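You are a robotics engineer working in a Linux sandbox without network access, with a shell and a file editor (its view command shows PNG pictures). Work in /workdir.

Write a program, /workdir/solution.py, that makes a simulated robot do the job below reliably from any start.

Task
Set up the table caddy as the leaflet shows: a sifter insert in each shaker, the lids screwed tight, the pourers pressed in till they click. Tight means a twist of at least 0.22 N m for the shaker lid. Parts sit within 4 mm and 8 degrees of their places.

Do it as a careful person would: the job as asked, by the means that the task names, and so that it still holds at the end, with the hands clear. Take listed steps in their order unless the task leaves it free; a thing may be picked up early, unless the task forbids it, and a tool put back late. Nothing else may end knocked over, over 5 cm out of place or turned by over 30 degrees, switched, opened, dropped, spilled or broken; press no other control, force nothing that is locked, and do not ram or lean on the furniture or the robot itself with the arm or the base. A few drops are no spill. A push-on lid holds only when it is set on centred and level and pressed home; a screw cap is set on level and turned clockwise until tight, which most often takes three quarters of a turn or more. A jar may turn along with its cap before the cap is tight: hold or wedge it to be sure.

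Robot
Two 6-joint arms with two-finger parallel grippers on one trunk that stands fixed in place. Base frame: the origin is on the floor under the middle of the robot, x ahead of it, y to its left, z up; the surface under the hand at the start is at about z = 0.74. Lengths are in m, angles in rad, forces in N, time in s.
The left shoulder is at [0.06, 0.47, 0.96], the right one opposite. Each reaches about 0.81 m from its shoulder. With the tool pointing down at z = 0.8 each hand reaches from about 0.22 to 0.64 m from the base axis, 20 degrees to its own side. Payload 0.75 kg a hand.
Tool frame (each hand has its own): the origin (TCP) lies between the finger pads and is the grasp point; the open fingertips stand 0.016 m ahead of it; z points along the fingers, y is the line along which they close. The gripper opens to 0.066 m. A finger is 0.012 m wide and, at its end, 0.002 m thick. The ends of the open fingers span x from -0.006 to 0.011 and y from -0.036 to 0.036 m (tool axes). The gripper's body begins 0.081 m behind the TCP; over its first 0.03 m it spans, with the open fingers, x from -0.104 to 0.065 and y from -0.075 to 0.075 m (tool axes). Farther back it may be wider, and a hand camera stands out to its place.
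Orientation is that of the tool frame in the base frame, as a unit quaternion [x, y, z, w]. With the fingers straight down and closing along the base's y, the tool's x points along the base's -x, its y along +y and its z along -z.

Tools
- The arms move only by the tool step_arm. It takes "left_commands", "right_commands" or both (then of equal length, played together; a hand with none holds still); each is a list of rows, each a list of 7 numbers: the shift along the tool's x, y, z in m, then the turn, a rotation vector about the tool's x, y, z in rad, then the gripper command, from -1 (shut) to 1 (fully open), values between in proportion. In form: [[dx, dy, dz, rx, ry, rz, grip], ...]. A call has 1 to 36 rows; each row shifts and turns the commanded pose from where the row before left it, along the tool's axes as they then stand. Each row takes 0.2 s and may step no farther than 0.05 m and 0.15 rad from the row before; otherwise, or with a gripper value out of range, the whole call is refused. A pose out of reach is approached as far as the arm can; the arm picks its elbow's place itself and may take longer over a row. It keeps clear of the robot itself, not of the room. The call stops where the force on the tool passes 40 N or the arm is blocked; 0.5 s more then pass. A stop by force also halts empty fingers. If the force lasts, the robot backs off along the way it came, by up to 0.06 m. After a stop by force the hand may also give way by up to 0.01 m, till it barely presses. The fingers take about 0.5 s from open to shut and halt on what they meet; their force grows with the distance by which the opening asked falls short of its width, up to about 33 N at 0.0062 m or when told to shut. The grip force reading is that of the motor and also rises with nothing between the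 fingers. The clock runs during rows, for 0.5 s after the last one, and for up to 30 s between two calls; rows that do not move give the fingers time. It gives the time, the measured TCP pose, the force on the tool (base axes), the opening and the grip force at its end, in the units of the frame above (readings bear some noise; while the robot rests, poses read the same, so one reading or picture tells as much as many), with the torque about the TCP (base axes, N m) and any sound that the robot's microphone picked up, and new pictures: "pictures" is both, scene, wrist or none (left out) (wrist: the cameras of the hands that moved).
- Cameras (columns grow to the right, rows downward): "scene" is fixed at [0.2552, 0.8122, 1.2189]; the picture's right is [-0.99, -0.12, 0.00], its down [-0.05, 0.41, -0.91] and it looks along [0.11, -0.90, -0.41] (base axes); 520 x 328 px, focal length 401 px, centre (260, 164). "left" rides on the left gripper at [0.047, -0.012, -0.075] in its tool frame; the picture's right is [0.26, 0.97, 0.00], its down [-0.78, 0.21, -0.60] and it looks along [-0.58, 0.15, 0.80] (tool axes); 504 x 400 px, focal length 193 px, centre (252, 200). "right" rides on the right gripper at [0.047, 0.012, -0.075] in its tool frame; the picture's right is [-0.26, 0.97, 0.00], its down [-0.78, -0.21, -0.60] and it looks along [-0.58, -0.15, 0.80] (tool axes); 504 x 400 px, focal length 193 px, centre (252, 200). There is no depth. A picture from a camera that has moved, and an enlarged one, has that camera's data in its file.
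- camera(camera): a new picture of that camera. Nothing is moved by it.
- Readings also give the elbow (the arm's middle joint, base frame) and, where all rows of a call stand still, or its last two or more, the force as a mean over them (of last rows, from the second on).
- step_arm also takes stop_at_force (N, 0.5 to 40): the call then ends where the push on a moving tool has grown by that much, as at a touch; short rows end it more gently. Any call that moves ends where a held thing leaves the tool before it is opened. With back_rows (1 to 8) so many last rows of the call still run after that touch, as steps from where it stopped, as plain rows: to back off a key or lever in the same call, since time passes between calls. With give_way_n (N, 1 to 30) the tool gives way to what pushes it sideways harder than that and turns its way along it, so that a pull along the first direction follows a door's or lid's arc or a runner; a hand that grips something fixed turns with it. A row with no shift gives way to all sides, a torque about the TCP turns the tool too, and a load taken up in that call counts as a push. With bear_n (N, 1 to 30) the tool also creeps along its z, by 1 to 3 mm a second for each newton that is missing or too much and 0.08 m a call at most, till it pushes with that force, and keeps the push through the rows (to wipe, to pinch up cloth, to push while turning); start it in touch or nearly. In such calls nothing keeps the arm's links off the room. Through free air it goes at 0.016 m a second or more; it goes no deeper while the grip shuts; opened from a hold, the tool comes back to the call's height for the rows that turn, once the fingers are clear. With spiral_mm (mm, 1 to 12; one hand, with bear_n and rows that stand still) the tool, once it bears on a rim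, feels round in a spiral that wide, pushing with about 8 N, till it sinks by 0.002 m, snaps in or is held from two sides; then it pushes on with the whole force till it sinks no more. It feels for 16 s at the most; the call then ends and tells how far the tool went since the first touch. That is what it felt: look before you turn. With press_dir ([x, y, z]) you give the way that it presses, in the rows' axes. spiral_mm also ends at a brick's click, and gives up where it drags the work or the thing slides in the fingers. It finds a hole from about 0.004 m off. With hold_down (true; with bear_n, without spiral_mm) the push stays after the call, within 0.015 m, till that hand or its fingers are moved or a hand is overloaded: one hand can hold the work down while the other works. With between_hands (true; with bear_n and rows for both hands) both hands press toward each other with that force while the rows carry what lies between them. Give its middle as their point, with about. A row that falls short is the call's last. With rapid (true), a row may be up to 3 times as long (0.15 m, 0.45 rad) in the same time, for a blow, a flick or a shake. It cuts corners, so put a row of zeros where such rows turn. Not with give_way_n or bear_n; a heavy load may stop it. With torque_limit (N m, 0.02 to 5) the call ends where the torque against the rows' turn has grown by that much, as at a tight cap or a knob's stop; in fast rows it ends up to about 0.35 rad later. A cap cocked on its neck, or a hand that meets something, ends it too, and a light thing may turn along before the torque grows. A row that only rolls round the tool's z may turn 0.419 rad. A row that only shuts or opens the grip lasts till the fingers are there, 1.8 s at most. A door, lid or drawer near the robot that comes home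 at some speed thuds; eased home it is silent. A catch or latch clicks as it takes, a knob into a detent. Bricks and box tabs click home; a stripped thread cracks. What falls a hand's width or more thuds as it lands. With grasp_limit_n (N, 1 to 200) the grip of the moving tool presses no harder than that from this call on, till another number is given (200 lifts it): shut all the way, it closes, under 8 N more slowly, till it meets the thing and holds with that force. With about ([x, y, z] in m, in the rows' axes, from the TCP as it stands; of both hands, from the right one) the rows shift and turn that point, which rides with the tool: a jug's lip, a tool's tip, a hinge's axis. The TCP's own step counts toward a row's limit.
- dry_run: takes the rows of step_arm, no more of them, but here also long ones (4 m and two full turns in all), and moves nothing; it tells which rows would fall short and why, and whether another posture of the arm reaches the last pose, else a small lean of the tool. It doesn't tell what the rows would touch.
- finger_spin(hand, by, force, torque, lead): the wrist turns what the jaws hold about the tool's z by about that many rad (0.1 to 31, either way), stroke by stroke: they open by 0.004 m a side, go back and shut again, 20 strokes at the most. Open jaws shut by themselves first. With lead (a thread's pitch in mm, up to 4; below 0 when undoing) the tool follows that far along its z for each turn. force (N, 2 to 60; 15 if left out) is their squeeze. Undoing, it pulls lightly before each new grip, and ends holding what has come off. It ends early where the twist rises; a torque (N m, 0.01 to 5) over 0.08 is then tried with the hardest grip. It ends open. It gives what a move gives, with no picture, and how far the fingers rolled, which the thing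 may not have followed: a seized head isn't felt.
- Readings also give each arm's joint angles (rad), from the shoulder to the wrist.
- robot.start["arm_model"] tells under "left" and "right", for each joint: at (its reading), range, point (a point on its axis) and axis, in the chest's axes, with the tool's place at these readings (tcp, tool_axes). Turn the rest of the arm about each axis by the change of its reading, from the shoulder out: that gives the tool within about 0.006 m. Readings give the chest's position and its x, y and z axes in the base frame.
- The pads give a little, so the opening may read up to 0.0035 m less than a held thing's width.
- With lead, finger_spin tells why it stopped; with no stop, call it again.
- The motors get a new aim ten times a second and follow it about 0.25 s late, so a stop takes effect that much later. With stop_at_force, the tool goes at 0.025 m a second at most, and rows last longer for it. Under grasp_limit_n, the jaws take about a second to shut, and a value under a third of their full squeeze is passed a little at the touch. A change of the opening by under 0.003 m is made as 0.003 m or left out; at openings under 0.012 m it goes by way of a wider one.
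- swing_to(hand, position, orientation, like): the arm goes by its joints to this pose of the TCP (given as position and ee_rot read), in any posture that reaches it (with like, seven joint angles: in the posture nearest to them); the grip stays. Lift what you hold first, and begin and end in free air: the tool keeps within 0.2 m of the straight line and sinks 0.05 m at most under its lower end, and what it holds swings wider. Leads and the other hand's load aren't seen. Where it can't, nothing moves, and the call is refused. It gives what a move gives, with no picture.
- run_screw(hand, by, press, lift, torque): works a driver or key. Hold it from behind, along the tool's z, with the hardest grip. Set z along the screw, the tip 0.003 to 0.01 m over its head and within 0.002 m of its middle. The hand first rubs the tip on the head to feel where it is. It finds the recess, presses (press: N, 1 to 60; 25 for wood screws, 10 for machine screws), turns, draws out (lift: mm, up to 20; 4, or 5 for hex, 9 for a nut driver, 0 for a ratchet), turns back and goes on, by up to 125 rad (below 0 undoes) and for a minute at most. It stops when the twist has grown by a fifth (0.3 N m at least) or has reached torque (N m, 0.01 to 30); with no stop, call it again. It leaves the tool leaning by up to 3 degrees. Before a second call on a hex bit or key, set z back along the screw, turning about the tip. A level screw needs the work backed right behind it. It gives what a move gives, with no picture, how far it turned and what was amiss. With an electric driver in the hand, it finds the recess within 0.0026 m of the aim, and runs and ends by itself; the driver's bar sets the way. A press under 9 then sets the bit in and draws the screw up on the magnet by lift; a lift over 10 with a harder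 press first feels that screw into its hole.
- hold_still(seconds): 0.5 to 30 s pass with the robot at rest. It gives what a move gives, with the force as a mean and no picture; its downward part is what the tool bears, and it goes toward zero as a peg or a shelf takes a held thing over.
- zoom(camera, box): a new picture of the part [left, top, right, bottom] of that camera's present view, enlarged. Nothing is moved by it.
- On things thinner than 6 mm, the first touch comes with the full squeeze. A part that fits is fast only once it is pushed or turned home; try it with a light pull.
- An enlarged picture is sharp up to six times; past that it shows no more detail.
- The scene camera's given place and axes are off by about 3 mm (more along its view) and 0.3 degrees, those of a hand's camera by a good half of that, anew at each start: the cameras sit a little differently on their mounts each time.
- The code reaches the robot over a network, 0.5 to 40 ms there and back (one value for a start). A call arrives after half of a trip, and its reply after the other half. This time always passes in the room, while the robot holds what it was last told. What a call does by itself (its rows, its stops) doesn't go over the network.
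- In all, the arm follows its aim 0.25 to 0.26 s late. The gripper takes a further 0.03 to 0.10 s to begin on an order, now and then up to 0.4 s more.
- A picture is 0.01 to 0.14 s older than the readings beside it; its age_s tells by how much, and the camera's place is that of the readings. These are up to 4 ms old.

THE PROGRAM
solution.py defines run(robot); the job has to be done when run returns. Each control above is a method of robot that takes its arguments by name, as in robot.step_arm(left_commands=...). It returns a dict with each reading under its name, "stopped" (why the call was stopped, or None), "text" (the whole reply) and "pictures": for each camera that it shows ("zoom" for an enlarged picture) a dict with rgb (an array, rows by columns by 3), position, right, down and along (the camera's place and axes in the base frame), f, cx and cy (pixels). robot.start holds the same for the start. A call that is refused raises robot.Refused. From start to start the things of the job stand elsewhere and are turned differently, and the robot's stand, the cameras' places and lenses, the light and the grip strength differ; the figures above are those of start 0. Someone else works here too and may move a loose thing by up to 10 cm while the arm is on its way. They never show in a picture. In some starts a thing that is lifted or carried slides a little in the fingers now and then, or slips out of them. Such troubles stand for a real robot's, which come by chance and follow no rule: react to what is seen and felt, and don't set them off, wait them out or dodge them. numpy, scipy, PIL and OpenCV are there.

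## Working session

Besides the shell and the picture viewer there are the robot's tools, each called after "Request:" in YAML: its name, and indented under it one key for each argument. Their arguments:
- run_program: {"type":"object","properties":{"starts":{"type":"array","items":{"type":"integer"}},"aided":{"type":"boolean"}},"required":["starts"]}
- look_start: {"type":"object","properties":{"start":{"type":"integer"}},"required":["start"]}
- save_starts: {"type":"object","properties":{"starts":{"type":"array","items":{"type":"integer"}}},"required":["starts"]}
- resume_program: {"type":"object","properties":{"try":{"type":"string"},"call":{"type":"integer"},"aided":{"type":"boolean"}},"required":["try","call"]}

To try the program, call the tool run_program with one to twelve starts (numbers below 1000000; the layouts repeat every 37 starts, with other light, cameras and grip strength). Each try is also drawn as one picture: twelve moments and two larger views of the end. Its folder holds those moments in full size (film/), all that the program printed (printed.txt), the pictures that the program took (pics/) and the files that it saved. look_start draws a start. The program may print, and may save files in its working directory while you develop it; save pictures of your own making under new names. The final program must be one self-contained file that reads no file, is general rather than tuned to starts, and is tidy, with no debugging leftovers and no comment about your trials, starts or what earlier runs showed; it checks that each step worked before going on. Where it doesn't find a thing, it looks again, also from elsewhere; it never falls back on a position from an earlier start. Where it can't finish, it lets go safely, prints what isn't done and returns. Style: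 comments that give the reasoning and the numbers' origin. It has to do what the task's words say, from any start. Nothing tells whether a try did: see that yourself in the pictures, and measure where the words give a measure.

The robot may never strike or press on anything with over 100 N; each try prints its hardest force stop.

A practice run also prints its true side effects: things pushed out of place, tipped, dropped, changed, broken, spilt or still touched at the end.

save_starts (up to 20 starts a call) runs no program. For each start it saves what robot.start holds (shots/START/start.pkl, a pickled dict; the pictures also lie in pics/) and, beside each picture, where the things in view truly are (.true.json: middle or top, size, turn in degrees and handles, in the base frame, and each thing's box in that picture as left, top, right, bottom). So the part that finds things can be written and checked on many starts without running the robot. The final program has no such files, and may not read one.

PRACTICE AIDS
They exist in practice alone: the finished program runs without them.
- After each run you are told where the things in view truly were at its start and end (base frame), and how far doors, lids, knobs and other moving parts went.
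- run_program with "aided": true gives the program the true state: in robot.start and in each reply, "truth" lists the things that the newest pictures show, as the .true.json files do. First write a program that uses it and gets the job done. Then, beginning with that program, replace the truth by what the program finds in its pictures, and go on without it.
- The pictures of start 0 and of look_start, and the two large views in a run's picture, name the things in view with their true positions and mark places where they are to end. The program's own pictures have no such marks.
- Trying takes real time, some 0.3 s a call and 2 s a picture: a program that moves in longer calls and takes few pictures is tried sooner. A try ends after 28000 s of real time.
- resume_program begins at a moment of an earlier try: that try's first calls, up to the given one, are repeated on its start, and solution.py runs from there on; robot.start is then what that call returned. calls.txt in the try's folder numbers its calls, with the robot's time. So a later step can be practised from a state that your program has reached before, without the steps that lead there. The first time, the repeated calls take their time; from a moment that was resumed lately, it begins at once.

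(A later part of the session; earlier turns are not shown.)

```bash
cd /workdir; cat src/70_job.py
```

```text
# ---------------------------------------------------------------- the job
# Where each hand looks from: x, y counted outward, z, then its yaw, lean and the lean's heading.
# All of them are 0.1 m or more above the tallest part, and show each spot from several sides.
SURVEY = [(0.46, 0.30, 1.03, -1.4, 0, 0), (0.44, 0.12, 0.99, -0.7, 0.2, 0.8), (0.33, 0.16, 1.05, 0, 0, 0),
          (0.27, 0.28, 1.0, 0, 0.5, 0), (0.33, 0.45, 1.0, -1.0, 0.5, -1.0), (0.45, 0.46, 1.0, -1.7, 0.4, -1.7),
          (0.55, 0.46, 1.0, -0.9, 0.5, -0.9), (0.52, 0.48, 1.02, 0, 0.3, 0), (0.56, 0.29, 1.0, 0, 0.45, 0),
          (0.48, 0.13, 1.0, 0, 0.4, 0), (0.52, 0.22, 1.0, 0.9, 0.45, 0.9), (0.36, 0.12, 1.0, 1.0, 0.5, 1.0),
          (0.33, 0.05, 0.98, 0.4, 0.4, 0.3), (0.42, 0.10, 0.99, 1.3, 0.25, 1.5), (0.47, 0.08, 0.98, 2.5, 0.45, 0.5),
          (0.63, 0.31, 1.0, 2.8, 0.3, 0.2)]
PARKING = (0.25, 0.48, 1.08)
TIGHT = 0.3  # N m; the 0.22 asked for, with a margin for the torque's reading
THREAD_PITCH, THREAD_LENGTH = 0.003, 0.006


class Mishap(Exception):
    """Something was not as planned. What has been learnt is in the world, to plan anew from."""


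class Job:
    def __init__(self, robot):
        self.arms = [Arm(robot, name) for name in ("left", "right")]
        self.world = None

    # -------- moving through free air

    def move(self, arm, goal):
        if arm.adrift:
            arm.swing(arm.goal)
        way = [(goal, 1.0)]
        if self.world:
            body = hand_points(max(arm.opening, arm.gap))
            if arm.load:
                body = np.vstack([body, apply(inv(arm.hold), body_points(arm.load.kind))])
            way = route(arm, self.world.heights(arm.load), arm.goal, goal, body)
        note("way", len(way), [s for _, s in way])  #D
        for T, speed in way:
            arm.travel(T, speed)

    def park(self, arm):
        T = side_pose(arm, *PARKING)
        if norm(between(arm.goal, T)) > 0.05:
            self.move(arm, T)

    def go(self, arm, goal):
        self.park(next(other for other in self.arms if other is not arm))
        self.move(arm, goal)

    # -------- finding things

    def wide_look(self, arm, T):
        """The whole picture, and its upper quarters enlarged: the fingers fill the lower ones."""
        arm.opening = FULL_GAP
        self.go(arm, T)
        arm.rest()
        return [arm.look(), arm.look((0, 0, 0.5, 0.5)), arm.look((0.5, 0, 1, 0.5))]

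    def survey(self):
        # The board lies to the right of the robot's middle, so the outer poses are shifted that way.
        return [view for arm in self.arms for x, y, *rest in SURVEY
                for view in self.wide_look(arm, side_pose(arm, x, y + 0.03 * arm.side * (y > 0.2), *rest))]

    def look_round(self, target, radius, count):
        views = []
        for arm, T in viewpoints(self.arms, self.world.heights(), target, count, 0.17 + 0.5 * radius):
            arm.opening = FULL_GAP
            self.go(arm, T)
            arm.rest()
            views.append(arm.look_at(target, radius))
        return views

    def get_to_know(self):
        views = self.survey()
        found = calibrate(views[::3], self.arms)
        if found is None:
            raise Mishap("the caddy is not to be seen")
        for view in views:
            view.T = view.true_pose()
        self.world = world = World(found[1], found[0])
        world.tray, world.leaflet = find_tray(views[::3], world), find_leaflet(views[::3], world)
        self.complete(views)
        world.holders = ([apply(p.pose, grid([-0.04, 0.04], [-0.011, 0.011], [0.012])) for p in world.of(CARD)]
                         + [apply(p.pose, level(ring(0.012, 8), 0.018)) for p in world.of(POURER)])

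    def complete(self, views):
        """Finds the parts that are lacking in a survey, with a closer look at faint sightings."""
        for match, kind, middle in find_parts(views, self.world)[:6]:
            if kind in self.world.lacking:
                note("faint", kind.name, match, middle)  #D
                find_parts(self.look_round(middle, 0.07, 3), self.world, middle, 0.03)
        note("found", len(self.world.parts), [k.name for k in self.world.lacking])  #D

    def search(self, part, middle):
        """For a part that is not where it was: first nearby, as it may have been moved by 0.1 m."""
        world = self.world
        world.parts.remove(part)
        middle = np.r_[middle[:2], BOARD_Z + 0.02]
        world.doubts = [level(ring(0.14) + middle[:2], BOARD_Z + part.kind.height)]
        views = [view for arm, T in viewpoints(self.arms, world.heights(), middle + UP * part.kind.height, 4)
                 for view in self.wide_look(arm, T)]
        world.doubts = []
        find_parts(views, world, middle, 0.16)
        if part.kind in world.lacking:
            self.complete(self.survey())

    # -------- close looks

    def confirm(self, arm, part, views=()):
        """Measures a part anew from close by."""
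        arm.rest()
        views = [*views, arm.look_at(part.middle, part.kind.radius + 0.012)]
        match, T = locate_part(self.world, part, views)
        note("confirm", part.kind.name, match, between(part.pose, T) * DEG)  #D
        if match < 0.6 * part.kind.sure:
            self.search(part, part.middle)
            raise Mishap(f"the {part.kind.name} has moved")
        part.pose = T
        return views

    def check_hold(self, arm):
        part = arm.load
        match, hold = locate_held(arm, arm.look_at(apply(arm.load_pose, part.kind.middle), part.kind.radius + 0.01))
        note("held", match, between(inv(arm.hold), inv(hold)) * DEG, arm.gap)  #D
        if match > 0.4 * part.kind.sure:
            arm.hold = hold
        part.pose = arm.load_pose

    def sight(self, arm, seat):
        """Measures the caddy anew. Returns a seat's mouth as it lies for this arm, and the view."""
        view = arm.look()
        match, T = locate_caddy(self.world, [view], seat.mouth[:3, 3])
        note("caddy", match, between(seat.mouth, T @ seat.local) * DEG)  #D
        if match > 0.25:
            self.world.move_caddy(T)
            return T @ seat.local
        return seat.mouth

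    # -------- taking and putting

    def fetch(self, leg):
        arm, part = leg.arm, leg.part
        arm.opening = opening_for(leg.width)
        self.go(arm, backed(part.pose @ leg.hold, STAND_OFF))
        views = self.confirm(arm, part)
        heights = self.world.heights(part, *(part.seat.under if part.seat else []))
        if not np.isfinite(effort(arm, heights, (part.pose @ leg.hold)[None], arm.opening, (0, 0.02, 0.045))):
            raise Mishap(f"the {part.kind.name} needs another grasp")
        arm.line(backed(part.pose @ leg.hold, 0.03), step=0.015)
        arm.trim()
        self.confirm(arm, part, views)
        T = part.pose @ leg.hold
        arm.line(backed(T, 0.012), step=0.008)
        arm.trim()
        arm.line(T, step=0.005)
        note("at", between(T, arm.pose) * DEG)  #D
        arm.grip(0)
        arm.rest()
        note("grip", arm.gap, leg.width, between(T, arm.pose) * DEG)  #D
        if not -0.0045 < arm.gap - leg.width < 0.003:
            part.failed.append(T)
            self.let_go(arm, leg.width)
            raise Mishap(f"the fingers missed the {part.kind.name}")
        arm.load, arm.hold, arm.width = part, leg.hold, leg.width
        part.seat, part.done = None, False
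        arm.line(shifted(T, UP * 0.028), step=0.007)  # out of a holder or a pocket, 0.02 m deep at most

    def let_go(self, arm, width):
        """The hand first stops pushing, so that it does not spring against the part as it opens."""
        arm.load = None
        arm.line(arm.pose)
        arm.grip(opening_for(width))
        T = arm.goal
        arm.line(backed(T, 0.015), step=0.008)
        arm.line(backed(T, STAND_OFF), step=0.02)

    def set_down(self, arm, goal):
        part = arm.load
        self.go(arm, shifted(goal, UP * 0.025) @ arm.hold)
        arm.trim()
        self.check_hold(arm)
        arm.line(shifted(goal, UP * 0.008) @ arm.hold, step=0.008)
        arm.trim()
        arm.line(shifted(goal, -UP * 0.002) @ arm.hold, step=0.004)
        note("down", between(goal, arm.load_pose) * DEG)  #D
        part.pose = shifted(goal, (arm.load_pose - goal)[:3, 3] * [1, 1, 0])
        self.let_go(arm, arm.width)
        self.confirm(arm, part)

    def ease_in(self, arm, seat, mouth):
        """Returns whether the part has gone in."""
        inside, dip, past = EASING[seat.kind][2:]
        way = np.sign(inside)

        def at(share, slide, rise, aside=0.0):
            return shifted(tipped(seat, arm, share, slide, rise, mouth), mouth[:3, 1] * aside) @ arm.hold

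        def offset():
            return (arm.load_pose - mouth)[:3, 3]

        arm.line(at(1, -inside, 0.006), step=0.006)
        arm.trim()
        arm.line(at(1, -inside, -dip), step=0.004)
        note(" dip", between(arm.goal, arm.pose) * DEG)  #D
        if seat.kind is CARD:  # its slot is too narrow to be sure of, so the corner feels across it
            for aside in (0.0015, -0.0015, 0.003, -0.003):
                if arm.pose[2, 3] - arm.goal[2, 3] < 0.002:
                    break
                arm.line(at(1, -inside, -dip, aside), step=0.001)
                note(" sweep", between(arm.goal, arm.pose) * DEG)  #D
        arm.line(at(1, way * past, -dip), step=0.002)
        arm.line(at(0, way * past * 0.6, -dip - 0.003), step=0.003)
        note(" up", offset() * 1e3)  #D
        # The wall has shown where the mouth is; the part goes down with a little play from it.
        mouth = shifted(mouth, offset() * [1, 1, 0] - low_side(seat, arm) * way * 0.0007)
        for depth in sorted({min(seat.depth, 0.011), seat.depth}):  # a part that is caught is not forced
            arm.line(shifted(mouth, -UP * depth) @ arm.hold, step=0.004)
            note(" in", offset() * 1e3, arm.reply[arm.name + "_ft_force"])  #D
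            if -offset()[2] < depth * 0.75 - 0.003:
                return False
        return True

    def click_home(self, arm):
        """A pourer snaps in at about 14 N."""
        T = arm.goal
        for force in (6, 12, 18, 24, 30):
            arm.press(T, force)
            note(" press", force, between(T, arm.pose) * DEG, arm.reply.get("heard"))  #D
            if arm.clicks:
                arm.press(T, force + 4)
                return True
        return False

    def put_in(self, arm, seat, goal):
        part, turn = arm.load, inv(seat.pose) @ goal
        for attempt in range(3):
            hover = tipped(seat, arm, rise=0.022, mouth=seat.mouth @ turn) @ arm.hold
            if attempt:
                arm.line(shifted(arm.goal, UP * 0.02), hover, step=0.008)
            else:
                self.go(arm, hover)
            arm.trim()
            arm.rest()
            self.check_hold(arm)
            arm.clicks = 0
            if self.ease_in(arm, seat, self.sight(arm, seat) @ turn):
                break
        else:
            arm.line(shifted(arm.goal, UP * 0.03), step=0.008)
            raise Mishap(f"the {part.kind.name} does not go in")
        # A pourer that only waits here is still turned wrongly, and stays loose.
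        home = part.kind is not POURER or (turn[0, 0] > 0.99 and self.click_home(arm))
        part.pose, part.seat = seat.pose @ turn, seat
        self.let_go(arm, arm.width)
        self.inspect(arm, part, home)

    def inspect(self, arm, part, home):
        arm.rest()
        turn = inv(part.seat.pose) @ part.pose
        part.pose = shifted(self.sight(arm, part.seat), -UP * part.seat.depth) @ turn
        match, error = seating_error(self.world, part, [arm.look_at(part.middle, part.kind.radius + 0.012)])
        note("SEATED", part.kind.name, part.seat.name, match, error * DEG)  #D
        part.pose = part.seat.pose @ turn
        part.done = home

    def tighten(self, lid):
        arm, holds = twist_plan(self.world, self.arms, lid)
        if arm is None:
            raise Mishap("no hand can turn the lid")
        stroke = (len(holds) - 1) * np.pi / 12
        note("twist", arm.name, stroke, holds[0, 2, 2])  #D
        arm.opening = LID_OPENING
        self.go(arm, backed(lid.pose @ holds[0], STAND_OFF))
        arm.rest()
        top = shifted(self.sight(arm, lid.seat), -UP * lid.seat.depth) @ inv(lid.seat.pose) @ lid.pose

        def at(angle, turned):
            sunk = min(THREAD_PITCH * turned / (2 * np.pi), THREAD_LENGTH)
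            return pose(top[:3, 3] - UP * sunk, rot_z(-angle) @ top[:3, :3]) @ holds[0]

        arm.line(backed(at(0, 0), 0.02), step=0.015)
        arm.trim()
        arm.line(at(0, 0), step=0.006)
        turned, stops = 0.0, 0
        while turned < 6 * np.pi and stops < 2:
            arm.trim()
            arm.grip(0)
            gap = arm.gap  #D
            try:
                arm.line(*[at(a, turned + a) for a in np.arange(1, 2 * len(holds) - 1) * np.pi / 24], torque_limit=TIGHT)
                stops = 0
            except Stopped:
                stops += 1
            angle = wrap(heading(at(0, 0)[:, 1]) - heading(arm.pose[:, 1]) - 1) + 1
            turned += angle
            note(" stroke", angle, turned, stops, gap, between(at(angle, turned), arm.pose) * DEG, arm.reply[arm.name + "_torque"][2], arm.reply["stopped"])  #D
            arm.grip(LID_OPENING)
            if turned < 6 * np.pi and stops < 2:
                arm.line(*[at(a, turned) for a in np.linspace(angle, 0, int(angle / 0.125) + 2)])
        arm.line(backed(arm.goal, STAND_OFF), step=0.015)
        lid.pose = shifted(lid.pose, -UP * THREAD_LENGTH)
        arm.rest()
        self.sight(arm, lid.seat)
        match, error = seating_error(self.world, lid, [arm.look_at(lid.middle, 0.04)])
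        note("TIGHT", turned, stops, match, error * DEG)  #D
        lid.tight = True

    # -------- the whole

    def recover(self):
        """Frees a hand that still holds something, or finds what it has lost."""
        for arm in self.arms:
            part = arm.load
            if part is None:
                continue
            arm.rest()
            if arm.gap < arm.width - min(0.005, arm.width * 0.7):
                middle, arm.load = apply(arm.load_pose, part.kind.middle), None
                self.search(part, middle)
                continue
            heights = self.world.heights(part)
            poses = put_downs(self.world, heights, part.kind, False)
            poses = np.vstack([poses @ pose(R=R) for R in turned(2 * np.pi, 12)])
            cost = effort(arm, heights, poses @ arm.hold, opening_for(arm.width), (0, 0.03, STAND_OFF))
            self.set_down(arm, poses[cost.argmin()])

    def advance(self, seats):
        """One move towards filling these seats. Returns False if there is none."""
        world = self.world
        loose = [s.occupant for s in seats if s.kind is LID and s.filled and not s.occupant.tight]
        if loose:
            self.tighten(loose[0])
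            return True
        leg = Planner(world, self.arms).next_leg([
            (part, seat) for seat in seats if not seat.filled and (seat.below is None or seat.below.filled)
            for part in world.of(seat.kind) if not part.done])
        if leg is None:
            return False
        note("LEG", leg.part.kind.name, leg.arm.name, leg.cost, leg.width, apply(leg.hold, UP * PAD)[2], np.arctan2(-leg.hold[2, 0], -leg.hold[2, 2]), leg.part.middle, leg.seat and leg.seat.name, leg.goal[:3, 3])  #D
        self.fetch(leg)
        if leg.seat:
            self.put_in(leg.arm, leg.seat, leg.goal)
        else:
            self.set_down(leg.arm, leg.goal)
        return True

    def work(self):
        if self.world is None:
            self.get_to_know()
        for seats in self.world.steps:
            for _ in range(4 * len(seats) + 4):
                try:
                    self.recover()
                    checkpoint(self)  #D
                    if not self.advance(seats):
                        break
                except (Mishap, Stopped) as trouble:
                    note("TROUBLE", repr(trouble))  #D
        for arm in self.arms:
            self.park(arm)
        print("Not done:", [(s.kind.name, s.name) for seats in self.world.steps for s in seats if not s.filled])


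def run(robot):
    Job(robot).work()
```

```bash
cd /workdir; cat src/10_geometry.py src/20_kinematics.py src/25_arm.py src/30_views.py
```

```text
import copy
import functools
import itertools

import cv2
import numpy as np
from scipy.sparse.csgraph import dijkstra
from scipy.spatial.transform import Rotation

# ---------------------------------------------------------------- geometry
# A pose is a 4 x 4 matrix in the base frame. Lengths are in m, angles in rad.

UP = np.array([0.0, 0.0, 1.0])
DOWN = np.diag([-1.0, 1.0, -1.0])  # fingers down, closing along the base's y


def rot_about(axis, a):
    """Turns about the x, y or z axis, for one angle or for many."""
    i, j = (axis + 1) % 3, (axis + 2) % 3
    R = np.zeros(np.shape(a) + (3, 3))
    R[..., axis, axis], R[..., j, i] = 1, np.sin(a)
    R[..., i, i] = R[..., j, j] = np.cos(a)
    R[..., i, j] = -R[..., j, i]
    return R


rot_x, rot_y, rot_z = (functools.partial(rot_about, axis) for axis in range(3))


def rot(vector):
    return cv2.Rodrigues(np.array(vector, float))[0]


def rotvec(R):
    return Rotation.from_matrix(R).as_rotvec()


def pose(p=(0, 0, 0), R=None):
    T = np.zeros(np.shape(p)[:-1] + (4, 4))
    T[..., :3, :3], T[..., :3, 3], T[..., 3, 3] = np.eye(3) if R is None else R, p, 1
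    return T


def inv(T):
    return pose(-T[:3, :3].T @ T[:3, 3], T[:3, :3].T)


def apply(T, points):
    return np.asarray(points) @ T[:3, :3].T + T[:3, 3]


def shifted(T, by):
    return pose(T[:3, 3] + by, T[:3, :3])


def nudged(T, twist):
    """T shifted by twist[:3] and turned about its origin by twist[3:], in base axes."""
    return pose(T[:3, 3] + twist[:3], rot(twist[3:]) @ T[:3, :3])


def between(A, B):
    """The twist that nudges A into B."""
    return np.r_[B[:3, 3] - A[:3, 3], rotvec(B[:3, :3] @ A[:3, :3].T)]


def norm(v):
    return np.linalg.norm(v, axis=-1)


def unit(v):
    return v / (norm(v)[..., None] + 1e-12)


def wrap(a, period=2 * np.pi):
    return (a + period / 2) % period - period / 2


def heading(v):
    return np.arctan2(v[1], v[0])


def compass(a):
    return np.array([np.cos(a), np.sin(a), 0.0])


def tool_axes(yaw, lean=0.0, towards=0.0):
    """Fingers down and turned by yaw, their tips then swung by lean towards a heading."""
    return rot(compass(towards - np.pi / 2) * lean) @ rot_z(yaw) @ DOWN


def grid(*axes):
    return np.stack(np.meshgrid(*axes, indexing="ij"), -1).reshape(-1, len(axes))


def span(half, step):
    """Evenly spaced values from -half to half, zero among them."""
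    n = int(round(half / step))
    return np.arange(-n, n + 1) * step


def robust_fit(residual, sigma, scale, x=None, rounds=4):
    """Gauss-Newton with Cauchy weights; the unknowns are held near zero by their sigma.

    Returns the unknowns, the last residuals and the unknowns' covariance."""
    sigma = np.asarray(sigma, float)
    u = np.zeros(len(sigma)) if x is None else x / sigma
    r = residual(u * sigma)
    J = np.array([(residual((u + 1e-3 * e) * sigma) - r) / 1e-3 for e in np.eye(len(u))]).T
    for _ in range(rounds):
        w = 1 / (scale ** 2 + r ** 2)
        H = (J.T * w) @ J + np.eye(len(u))
        u = u - np.linalg.solve(H, J.T @ (w * r) + u)
        r = residual(u * sigma)
    return u * sigma, r, np.linalg.inv(H) * np.outer(sigma, sigma)
# ---------------------------------------------------------------- the arms' kinematics
# Link lengths as robot.start["arm_model"] gives them. The upper arm has a 0.06 m dog-leg.
UPPER_ARM, FOREARM, HAND = 0.3059, 0.3, 0.1997
DOG_LEG = np.arctan2(0.06, 0.3)
LINK_TO_TOOL = np.array([[0.0, 0, 1], [0, 1, 0], [-1, 0, 0]])
# Joint ranges with a margin; the elbow also stays 0.2 rad short of a straight arm.
JOINT_LOW = np.array([-1.7, -1.2, DOG_LEG + 0.2, -2.6, 0.12, -2.95])
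JOINT_HIGH = np.array([1.7, 1.17, 2.6, 2.6, 2.12, 2.95])


class Kinematics:
    """One arm. Joints: shoulder yaw and pitch, elbow, forearm roll, wrist pitch, wrist roll.

    The true joints are the read ones plus constant offsets and a sag that grows with the
    reach. These, and how the camera sits on its mount, are in `errors` once calibrated."""

    # How large each error may be: six offsets, two sags, the camera's shift and turn.
    SIGMA = np.array([0.02, 0.012, 0.012, 0.05, 0.03, 0.04, 0.01, 0.01] + [0.002] * 3 + [0.003] * 3)

    def __init__(self, name, start):
        self.name = name
        self.side = -1 if name == "left" else 1  # the left arm is the right one mirrored
        self.shoulder = np.array(start["arm_model"][name]["point"][1]) + start["chest position"]
        self.errors = np.zeros(len(self.SIGMA))
        self.cast = np.zeros(3, np.float32)  # its camera's colour cast
        picture = start["pictures"][name]
        self.mount = inv(self.read_pose(start)) @ camera_pose(picture)
        self.focal, self.frame = picture["f"], np.array(picture["rgb"].shape[1::-1])

    def read_pose(self, reply):
        R = Rotation.from_quat(reply[self.name + "_ee_rot"]).as_matrix()
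        return pose(reply[self.name + "_position"], R)

    def read_joints(self, reply):
        a, s = reply[self.name + "_joint angles"], self.side
        return np.array([s * a[0], a[1], a[3], s * a[4], a[5], s * a[6]])

    def links(self, q):
        """The forearm's pose, at the wrist, and the tool's; for one set of joints or for many."""
        yaw, pitch, bend, roll, flex, spin = q.T
        upper = rot_z(yaw) @ rot_y(pitch + DOG_LEG - np.pi / 2)
        forearm = rot_z(yaw) @ rot_y(pitch + bend - np.pi / 2)
        wrist = self.shoulder + UPPER_ARM * upper[..., 0] + FOREARM * forearm[..., 0]
        R = forearm @ rot_x(roll) @ rot_y(flex) @ rot_x(spin) @ LINK_TO_TOOL
        return pose(wrist, forearm), pose(wrist + HAND * R[..., 2], R)

    def forward(self, q):
        return self.links(q)[1]

    def inverse(self, T):
        """Elbow-up joints for poses (..., 4, 4); NaN where the wrist is out of reach."""
        R = T[..., :3, :3]
        w = T[..., :3, 3] - HAND * R[..., 2] - self.shoulder
        c = ((w ** 2).sum(-1) - UPPER_ARM ** 2 - FOREARM ** 2) / (2 * UPPER_ARM * FOREARM)
        bend = np.arccos(np.where(abs(c) < 1, c, np.nan))
        yaw = np.arctan2(w[..., 1], w[..., 0])
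        rise = np.arctan2(w[..., 2], np.hypot(w[..., 0], w[..., 1])) + np.arctan2(
            FOREARM * np.sin(bend), UPPER_ARM + FOREARM * np.cos(bend))
        dip = bend - rise
        x = np.stack([np.cos(yaw) * np.cos(dip), np.sin(yaw) * np.cos(dip), -np.sin(dip)], -1)
        y = np.stack([-np.sin(yaw), np.cos(yaw), 0 * yaw], -1)
        M = np.stack([x, y, np.cross(x, y)], -2) @ R @ LINK_TO_TOOL.T
        return np.stack([yaw, np.pi / 2 - DOG_LEG - rise, bend + DOG_LEG,
                         np.arctan2(M[..., 1, 0], -M[..., 2, 0]),
                         np.arccos(np.clip(M[..., 0, 0], -1, 1)),
                         np.arctan2(M[..., 0, 1], M[..., 0, 2])], -1)

    def offsets(self, q, errors=None):
        e = self.errors if errors is None else errors
        upper, fore = np.sin(q[1] + DOG_LEG), np.sin(q[1] + q[2])  # the links' lever arms
        return e[:6] + [0, e[6] * (upper + fore - 1.5), e[7] * (fore - 1), 0, 0, 0]

    def correction(self, q, errors=None):
        """What turns a pose read at the joints q into the true one."""
        return self.forward(q + self.offsets(q, errors)) @ inv(self.forward(q))

    def remount(self, errors=None):
        """The true camera in the frame of the given one."""
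        e = self.errors if errors is None else errors
        return pose(e[8:11], rot(e[11:14]))
# ---------------------------------------------------------------- moving an arm
FULL_GAP = 0.066
# A soft joint rests BIAS short of its aim from gravity, and BAND more from friction in the
# way that it last moved (rad, found by stepping each joint to and fro).
BIAS = np.array([0.0, -0.017, -0.006, 0.0, -0.002, 0.0])
BAND = np.array([0.002, 0.012, 0.005, 0.003, 0.003, 0.002])
STIFFNESS = np.array([120, 280, 250, 45, 110, 20.0])  # N m per rad, from pressing on the table


class Stopped(Exception):
    """A move ended early: it met something, or the held thing left the fingers."""


class Arm(Kinematics):
    """Moves one arm to true poses. It keeps track of the commanded pose, `aim`."""

    def __init__(self, robot, name):
        super().__init__(name, robot.start)
        self.robot = robot
        self.reply = robot.start
        self.aim = self.read_pose(self.reply)
        self.target = self.joints  # where the joints are meant to be
        self.lead, self.way = BIAS.copy(), np.zeros(6)  # aim minus target, and the last way
        self.opening = FULL_GAP
        self.adrift = True  # whether the aim is only roughly known
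        self.clicks = 0
        self.load, self.hold, self.width = None, None, 0.0  # the held part, the tool in its frame, its width

    @property
    def joints(self):
        return self.inverse(self.read_pose(self.reply))

    @property
    def pose(self):
        return self.true_pose(self.joints)

    @property
    def gap(self):
        return self.reply[self.name + "_finger_gap"]

    @property
    def goal(self):
        """Where the tool is meant to be."""
        return self.true_pose(self.target)

    @property
    def load_pose(self):
        return self.pose @ inv(self.hold)

    def true_pose(self, q):
        return self.forward(q + self.offsets(q))

    def joints_for(self, T):
        q = self.inverse(T)
        return q - self.offsets(q - self.errors[:6])

    def rows_to(self, T):
        """Rows from the aim to T, split to keep within 0.05 m and 0.15 rad each."""
        start, twist = self.aim, between(self.aim, T)
        count = int(max(norm(twist[:3]) / 0.049, norm(twist[3:]) / 0.149)) + 1
        rows = []
        for k in range(1, count + 1):
            goal = nudged(start, twist * k / count)
            step = inv(self.aim) @ goal
            rows.append([*step[:3, 3].tolist(), *rotvec(step[:3, :3]).tolist(),
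                         2 * float(self.opening) / FULL_GAP - 1])
            self.aim = goal
        return rows

    def send(self, rows, **options):
        for k in range(0, len(rows), 36):
            self.reply = self.robot.step_arm(**{self.name + "_commands": rows[k:k + 36]},
                                             pictures="none", **options)
            self.clicks += "snap" in str(self.reply.get("heard"))
            if self.reply["stopped"] or "out of reach" in self.reply["text"]:
                self.take_over()
                raise Stopped(self.reply["stopped"] or "out of reach")

    def take_over(self):
        """After a stop or one of the robot's own skills, it goes on from where the tool is."""
        self.target = self.joints
        self.aim = self.forward(self.target + self.lead)
        self.adrift = True

    def follow(self, path, **options):
        """Goes through these joint places, leading each joint by its friction."""
        rows = []
        for q in path:
            way = np.where(abs(q - self.target) > 0.0007, np.sign(q - self.target), self.way)
            self.lead = np.where(way == self.way, self.lead, BIAS + way * BAND)
            self.target, self.way = q, way
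            rows += self.rows_to(self.forward(q + self.lead))
        self.send(rows, **options)

    def line_path(self, start, T, step):
        twist = between(start, T)
        count = int(max(norm(twist[:3]) / step, norm(twist[3:]) / min(0.13, 8 * step))) + 1
        return [self.joints_for(nudged(start, twist * k / count)) for k in range(1, count + 1)]

    def line(self, *poses, step=0.03, **options):
        """Straight lines through these true poses, `step` m in each 0.2 s."""
        path = []
        for start, T in zip((self.goal,) + poses, poses):
            path += self.line_path(start, T, step)
        self.follow(path, **options)

    def trim(self):
        """After a move in free air: what each joint still misses goes into its lead."""
        usual = BIAS + self.way * BAND
        self.lead = np.clip(self.lead + 0.6 * (self.target - self.joints), usual - 0.012, usual + 0.012)

    def press(self, T, force):
        """Aims past a pose by as much as the joints give under a downward force, so that the
        tool pushes straight and does not drift sideways."""
        q = self.target = self.joints_for(T)
        sink = (self.forward(q)[2, 3] - self.forward(q + 1e-4 * np.eye(6))[:, 2, 3]) / 1e-4
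        self.send(self.rows_to(self.forward(q + self.lead + sink * force / STIFFNESS)))

    def grip(self, opening, force=None):
        self.opening = float(np.clip(opening, 0, FULL_GAP))
        self.send(self.rows_to(self.aim), **({"grasp_limit_n": force} if force else {}))

    def swing(self, T):
        """To a pose in free air, by the robot's own joint move, which also fixes the aim."""
        self.target, self.way, self.lead = self.joints_for(T), np.zeros(6), BIAS.copy()
        self.aim, self.adrift = self.forward(self.target + self.lead), False
        self.reply = self.robot.swing_to(hand=self.name, position=self.aim[:3, 3].tolist(),
                                         orientation=Rotation.from_matrix(self.aim[:3, :3]).as_quat().tolist(),
                                         like=list(self.reply[self.name + "_joint angles"]))

    def travel(self, T, speed=1.0):
        """Along a straight line in joint space; at full speed the tool makes 0.2 m a second."""
        start, goal = self.target, self.joints_for(T)
        probe = self.forward(np.linspace(start, goal, 9))
        twists = np.array([between(a, b) for a, b in zip(probe, probe[1:])])
        count = int(8 * max(norm(twists[:, :3]).max() / 0.04, norm(twists[:, 3:]).max() / 0.135) / speed) + 1
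        self.follow(np.linspace(start, goal, count + 1)[1:])

    def rest(self):
        """Lets the arm come to rest, since a picture is up to 0.14 s older than its readings."""
        self.reply = self.robot.hold_still(seconds=0.5)

    def look(self, box=None):
        """A picture of this hand's camera, or of a box in it (as shares of its size), enlarged."""
        if box is None:
            return View(self.robot.camera(camera=self.name)["pictures"][self.name], self, self.reply)
        box = np.round(np.tile(self.frame, 2) * box).astype(int).tolist()
        return View(self.robot.zoom(camera=self.name, box=box)["pictures"]["zoom"], self, self.reply)

    def look_at(self, point, radius):
        """A picture enlarged to a ball round a point."""
        x, y, z = apply(inv(self.pose @ self.mount @ self.remount()), point)
        z = max(z, 0.02)
        half = np.clip(self.focal * radius * norm([x, y, z]) / z ** 2 / self.frame[1], 1 / 12, 1 / 2)
        middle = np.clip(self.focal * np.array([x, y]) / z / self.frame + 0.5, half, 1 - half)
        return self.look(np.r_[middle - half, middle + half])
# ---------------------------------------------------------------- pictures

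def camera_pose(picture):
    u, _, v = np.linalg.svd(np.array([picture["right"], picture["down"], picture["along"]]).T)
    return pose(picture["position"], u @ v)


# The corners of one finger in tool axes, y counted from its pad, as the hand cameras show it.
FINGER = np.array([[x * s, y, z] for s in (1, -1) for x, y, z in
                   [(0.007, 0, 0.016), (0.007, 0.004, 0.016), (0.018, 0.002, -0.056),
                    (0.016, 0.036, -0.05)]])


FINGER_MOUNT = np.array([[x * s, y, z] for s in (1, -1) for x, y, z in
                         [(0.019, 0.003, -0.056), (0.019, 0.003, -0.07), (0.02, 0.018, -0.047),
                          (0.02, 0.05, -0.047), (0.02, 0.05, -0.07)]])


def sample(image, uv, nearest=False):
    """The image's values at pixel places (..., 2); zero outside."""
    n = uv.size // 2
    flat = np.zeros((-(-max(n, 1) // 1024) * 1024, 2), np.float32)  # remap wants short rows
    flat[:n] = uv.reshape(-1, 2)
    out = cv2.remap(image, flat.reshape(-1, 1024, 2), None,
                    cv2.INTER_NEAREST if nearest else cv2.INTER_LINEAR)
    return out.reshape(len(flat), -1)[:n].reshape(uv.shape[:-1] + image.shape[2:])


def tones(rgb):
    """Red over green, green over blue and lightness, all as logarithms: a surface keeps the
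    first two, and a step keeps all three, in bright and in dim light."""
    c = np.log(rgb.astype(np.float32) + 8)
    return c @ np.array([[1, 0, 1 / 3], [-1, 1, 1 / 3], [0, -1, 1 / 3]], np.float32)


def colour_cast(pictures):
    """Most of the room is grey, so the commonest colour in a camera's pictures is its cast."""
    c = np.vstack([tones(cv2.blur(rgb, (5, 5))[::4, ::4]).reshape(-1, 3) for rgb in pictures])
    c = c[(c[:, 2] > 4.2) & (c[:, 2] < 5.4), :2]
    cast = np.median(c, 0)
    for _ in range(5):
        cast = c[norm(c - cast) < 0.08].mean(0)
    return np.r_[cast, 0].astype(np.float32)


class View:
    """A picture with its camera. `free` is 0 where the camera's own fingers are."""

    def __init__(self, picture, kin=None, reply=None):
        self.rgb = cv2.GaussianBlur(np.asarray(picture["rgb"], np.uint8), (0, 0), 0.6)  # less grain
        self.small = tones(cv2.pyrDown(cv2.pyrDown(self.rgb)))
        self.f = picture["f"]
        self.centre = np.array([picture["cx"], picture["cy"]]) - 0.5  # pixel middles are whole
        self.given = self.T = camera_pose(picture)
        self.kin = kin
        self.free = np.ones(self.rgb.shape[:2], np.uint8)
        if kin:
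            self.joints = kin.read_joints(reply)
            self.T = self.true_pose()
            self.mask_fingers(reply[kin.name + "_finger_gap"])

    def copy(self):
        twin = copy.copy(self)
        twin.free = self.free.copy()
        return twin

    def true_pose(self, errors=None):
        return self.kin.correction(self.joints, errors) @ self.given @ self.kin.remount(errors)

    def mask_fingers(self, gap):
        camera = self.kin.mount @ self.kin.remount()
        for side in (1, -1):
            for part in (FINGER, FINGER_MOUNT):
                uv = self.project((part + [0, gap / 2, 0]) * [1, side, 1], camera)
                hull = cv2.convexHull(np.clip(uv, -3e4, 3e4).astype(np.int32))
                cv2.fillConvexPoly(self.free, hull, 0)
        margin = 2 * int(0.02 * self.f) + 1  # 2 mm at the fingertips, for the mount's error
        self.free = cv2.erode(self.free, np.ones((margin, margin), np.uint8))

    @property
    def eye(self):
        return self.T[:3, 3]

    def project(self, points, T=None):
        T = self.T if T is None else T
        X = (points - T[:3, 3]) @ T[:3, :3]
        return self.f * X[..., :2] / np.maximum(X[..., 2:], 1e-4) + self.centre

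    def rays(self, uv):
        xy = (np.asarray(uv, float) - self.centre) / self.f
        return np.concatenate([xy, np.ones_like(xy[..., :1])], -1) @ self.T[:3, :3].T

    def on_level(self, uv, z):
        d = self.rays(uv)
        return self.eye + d * (z - self.eye[2]) / np.minimum(d[..., 2:], -1e-3)

    def sees(self, points):
        return sample(self.free, self.project(points), True) > 0

    def pixel_size(self, point):
        return max((point - self.eye) @ self.T[:3, 2], 0.02) / self.f

    def colours(self, uv):
        return tones(sample(self.rgb, uv)) - self.kin.cast

    def snap(self, points, outward, along, reach, tone=0, towards=None):
        """Looks for each model edge within `reach` pixels across it.

        tone tells whether its inside is darker (-1) or lighter (1); or `towards` is the way
        that the colour steps going outward. With neither, any step counts.
        Returns the pixels found, the edges' normals there and the steps' strengths."""
        uv = self.project(points)
        t = unit(self.project(points + 1e-3 * along) - uv)
        n = np.stack([t[:, 1], -t[:, 0]], 1)
        n *= np.sign(((self.project(points + 1e-3 * outward) - uv) * n).sum(1))[:, None]
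        pitch = max(0.5, reach / 10)
        s = span(reach + 3 * pitch, pitch)
        line = uv[:, None] + n[:, None] * s[:, None]
        rgb = sum(np.float32(sample(self.rgb, line + k * pitch * t[:, None])) for k in (-2, 0, 2)) / 3
        d, plain = (c[:, 4:] + c[:, 3:-1] - c[:, 1:-3] - c[:, :-4] for c in (tones(rgb), rgb))
        if towards is None:
            tone = np.reshape(tone, (-1, 1))
            step = (norm(d[..., :2]) + np.where(tone, -tone * d[..., 2], abs(d[..., 2]))) / 2
        else:
            step = d @ towards / 2
        s = s[2:-2]
        k = (step * np.exp(-0.5 * (s / reach) ** 2))[:, 1:-1].argmax(1) + 1
        strength = step[np.arange(len(k)), k]
        # Logarithms draw a blurred edge towards its dark side, so the plain values place it.
        plain = (plain * plain[np.arange(len(k)), k][:, None]).sum(-1)
        k = np.where(abs(s - s[k][:, None]) < 1.2 + pitch, plain, -1)[:, 1:-1].argmax(1) + 1
        a, b, c = (plain[np.arange(len(k)), k + j] for j in (-1, 0, 1))
        offset = s[k] + pitch * np.clip((a - c) / np.minimum(2 * (a - 2 * b + c), -1e-6), -1, 1)
        clear = sample(self.free, line[:, ::3], True).min(1) > 0
        return uv + n * offset[:, None], n, strength * clear


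def sharpest(views, points, count):
    """For each view and point: whether it is among the few that show the point largest."""
    size = np.array([v.sees(points) * v.f / norm(points - v.eye) for v in views])
    limit = np.sort(size, 0)[-min(count, len(views))]
    return (size >= np.maximum(limit, 0.3 * size.max(0))) & (size > 0)
```

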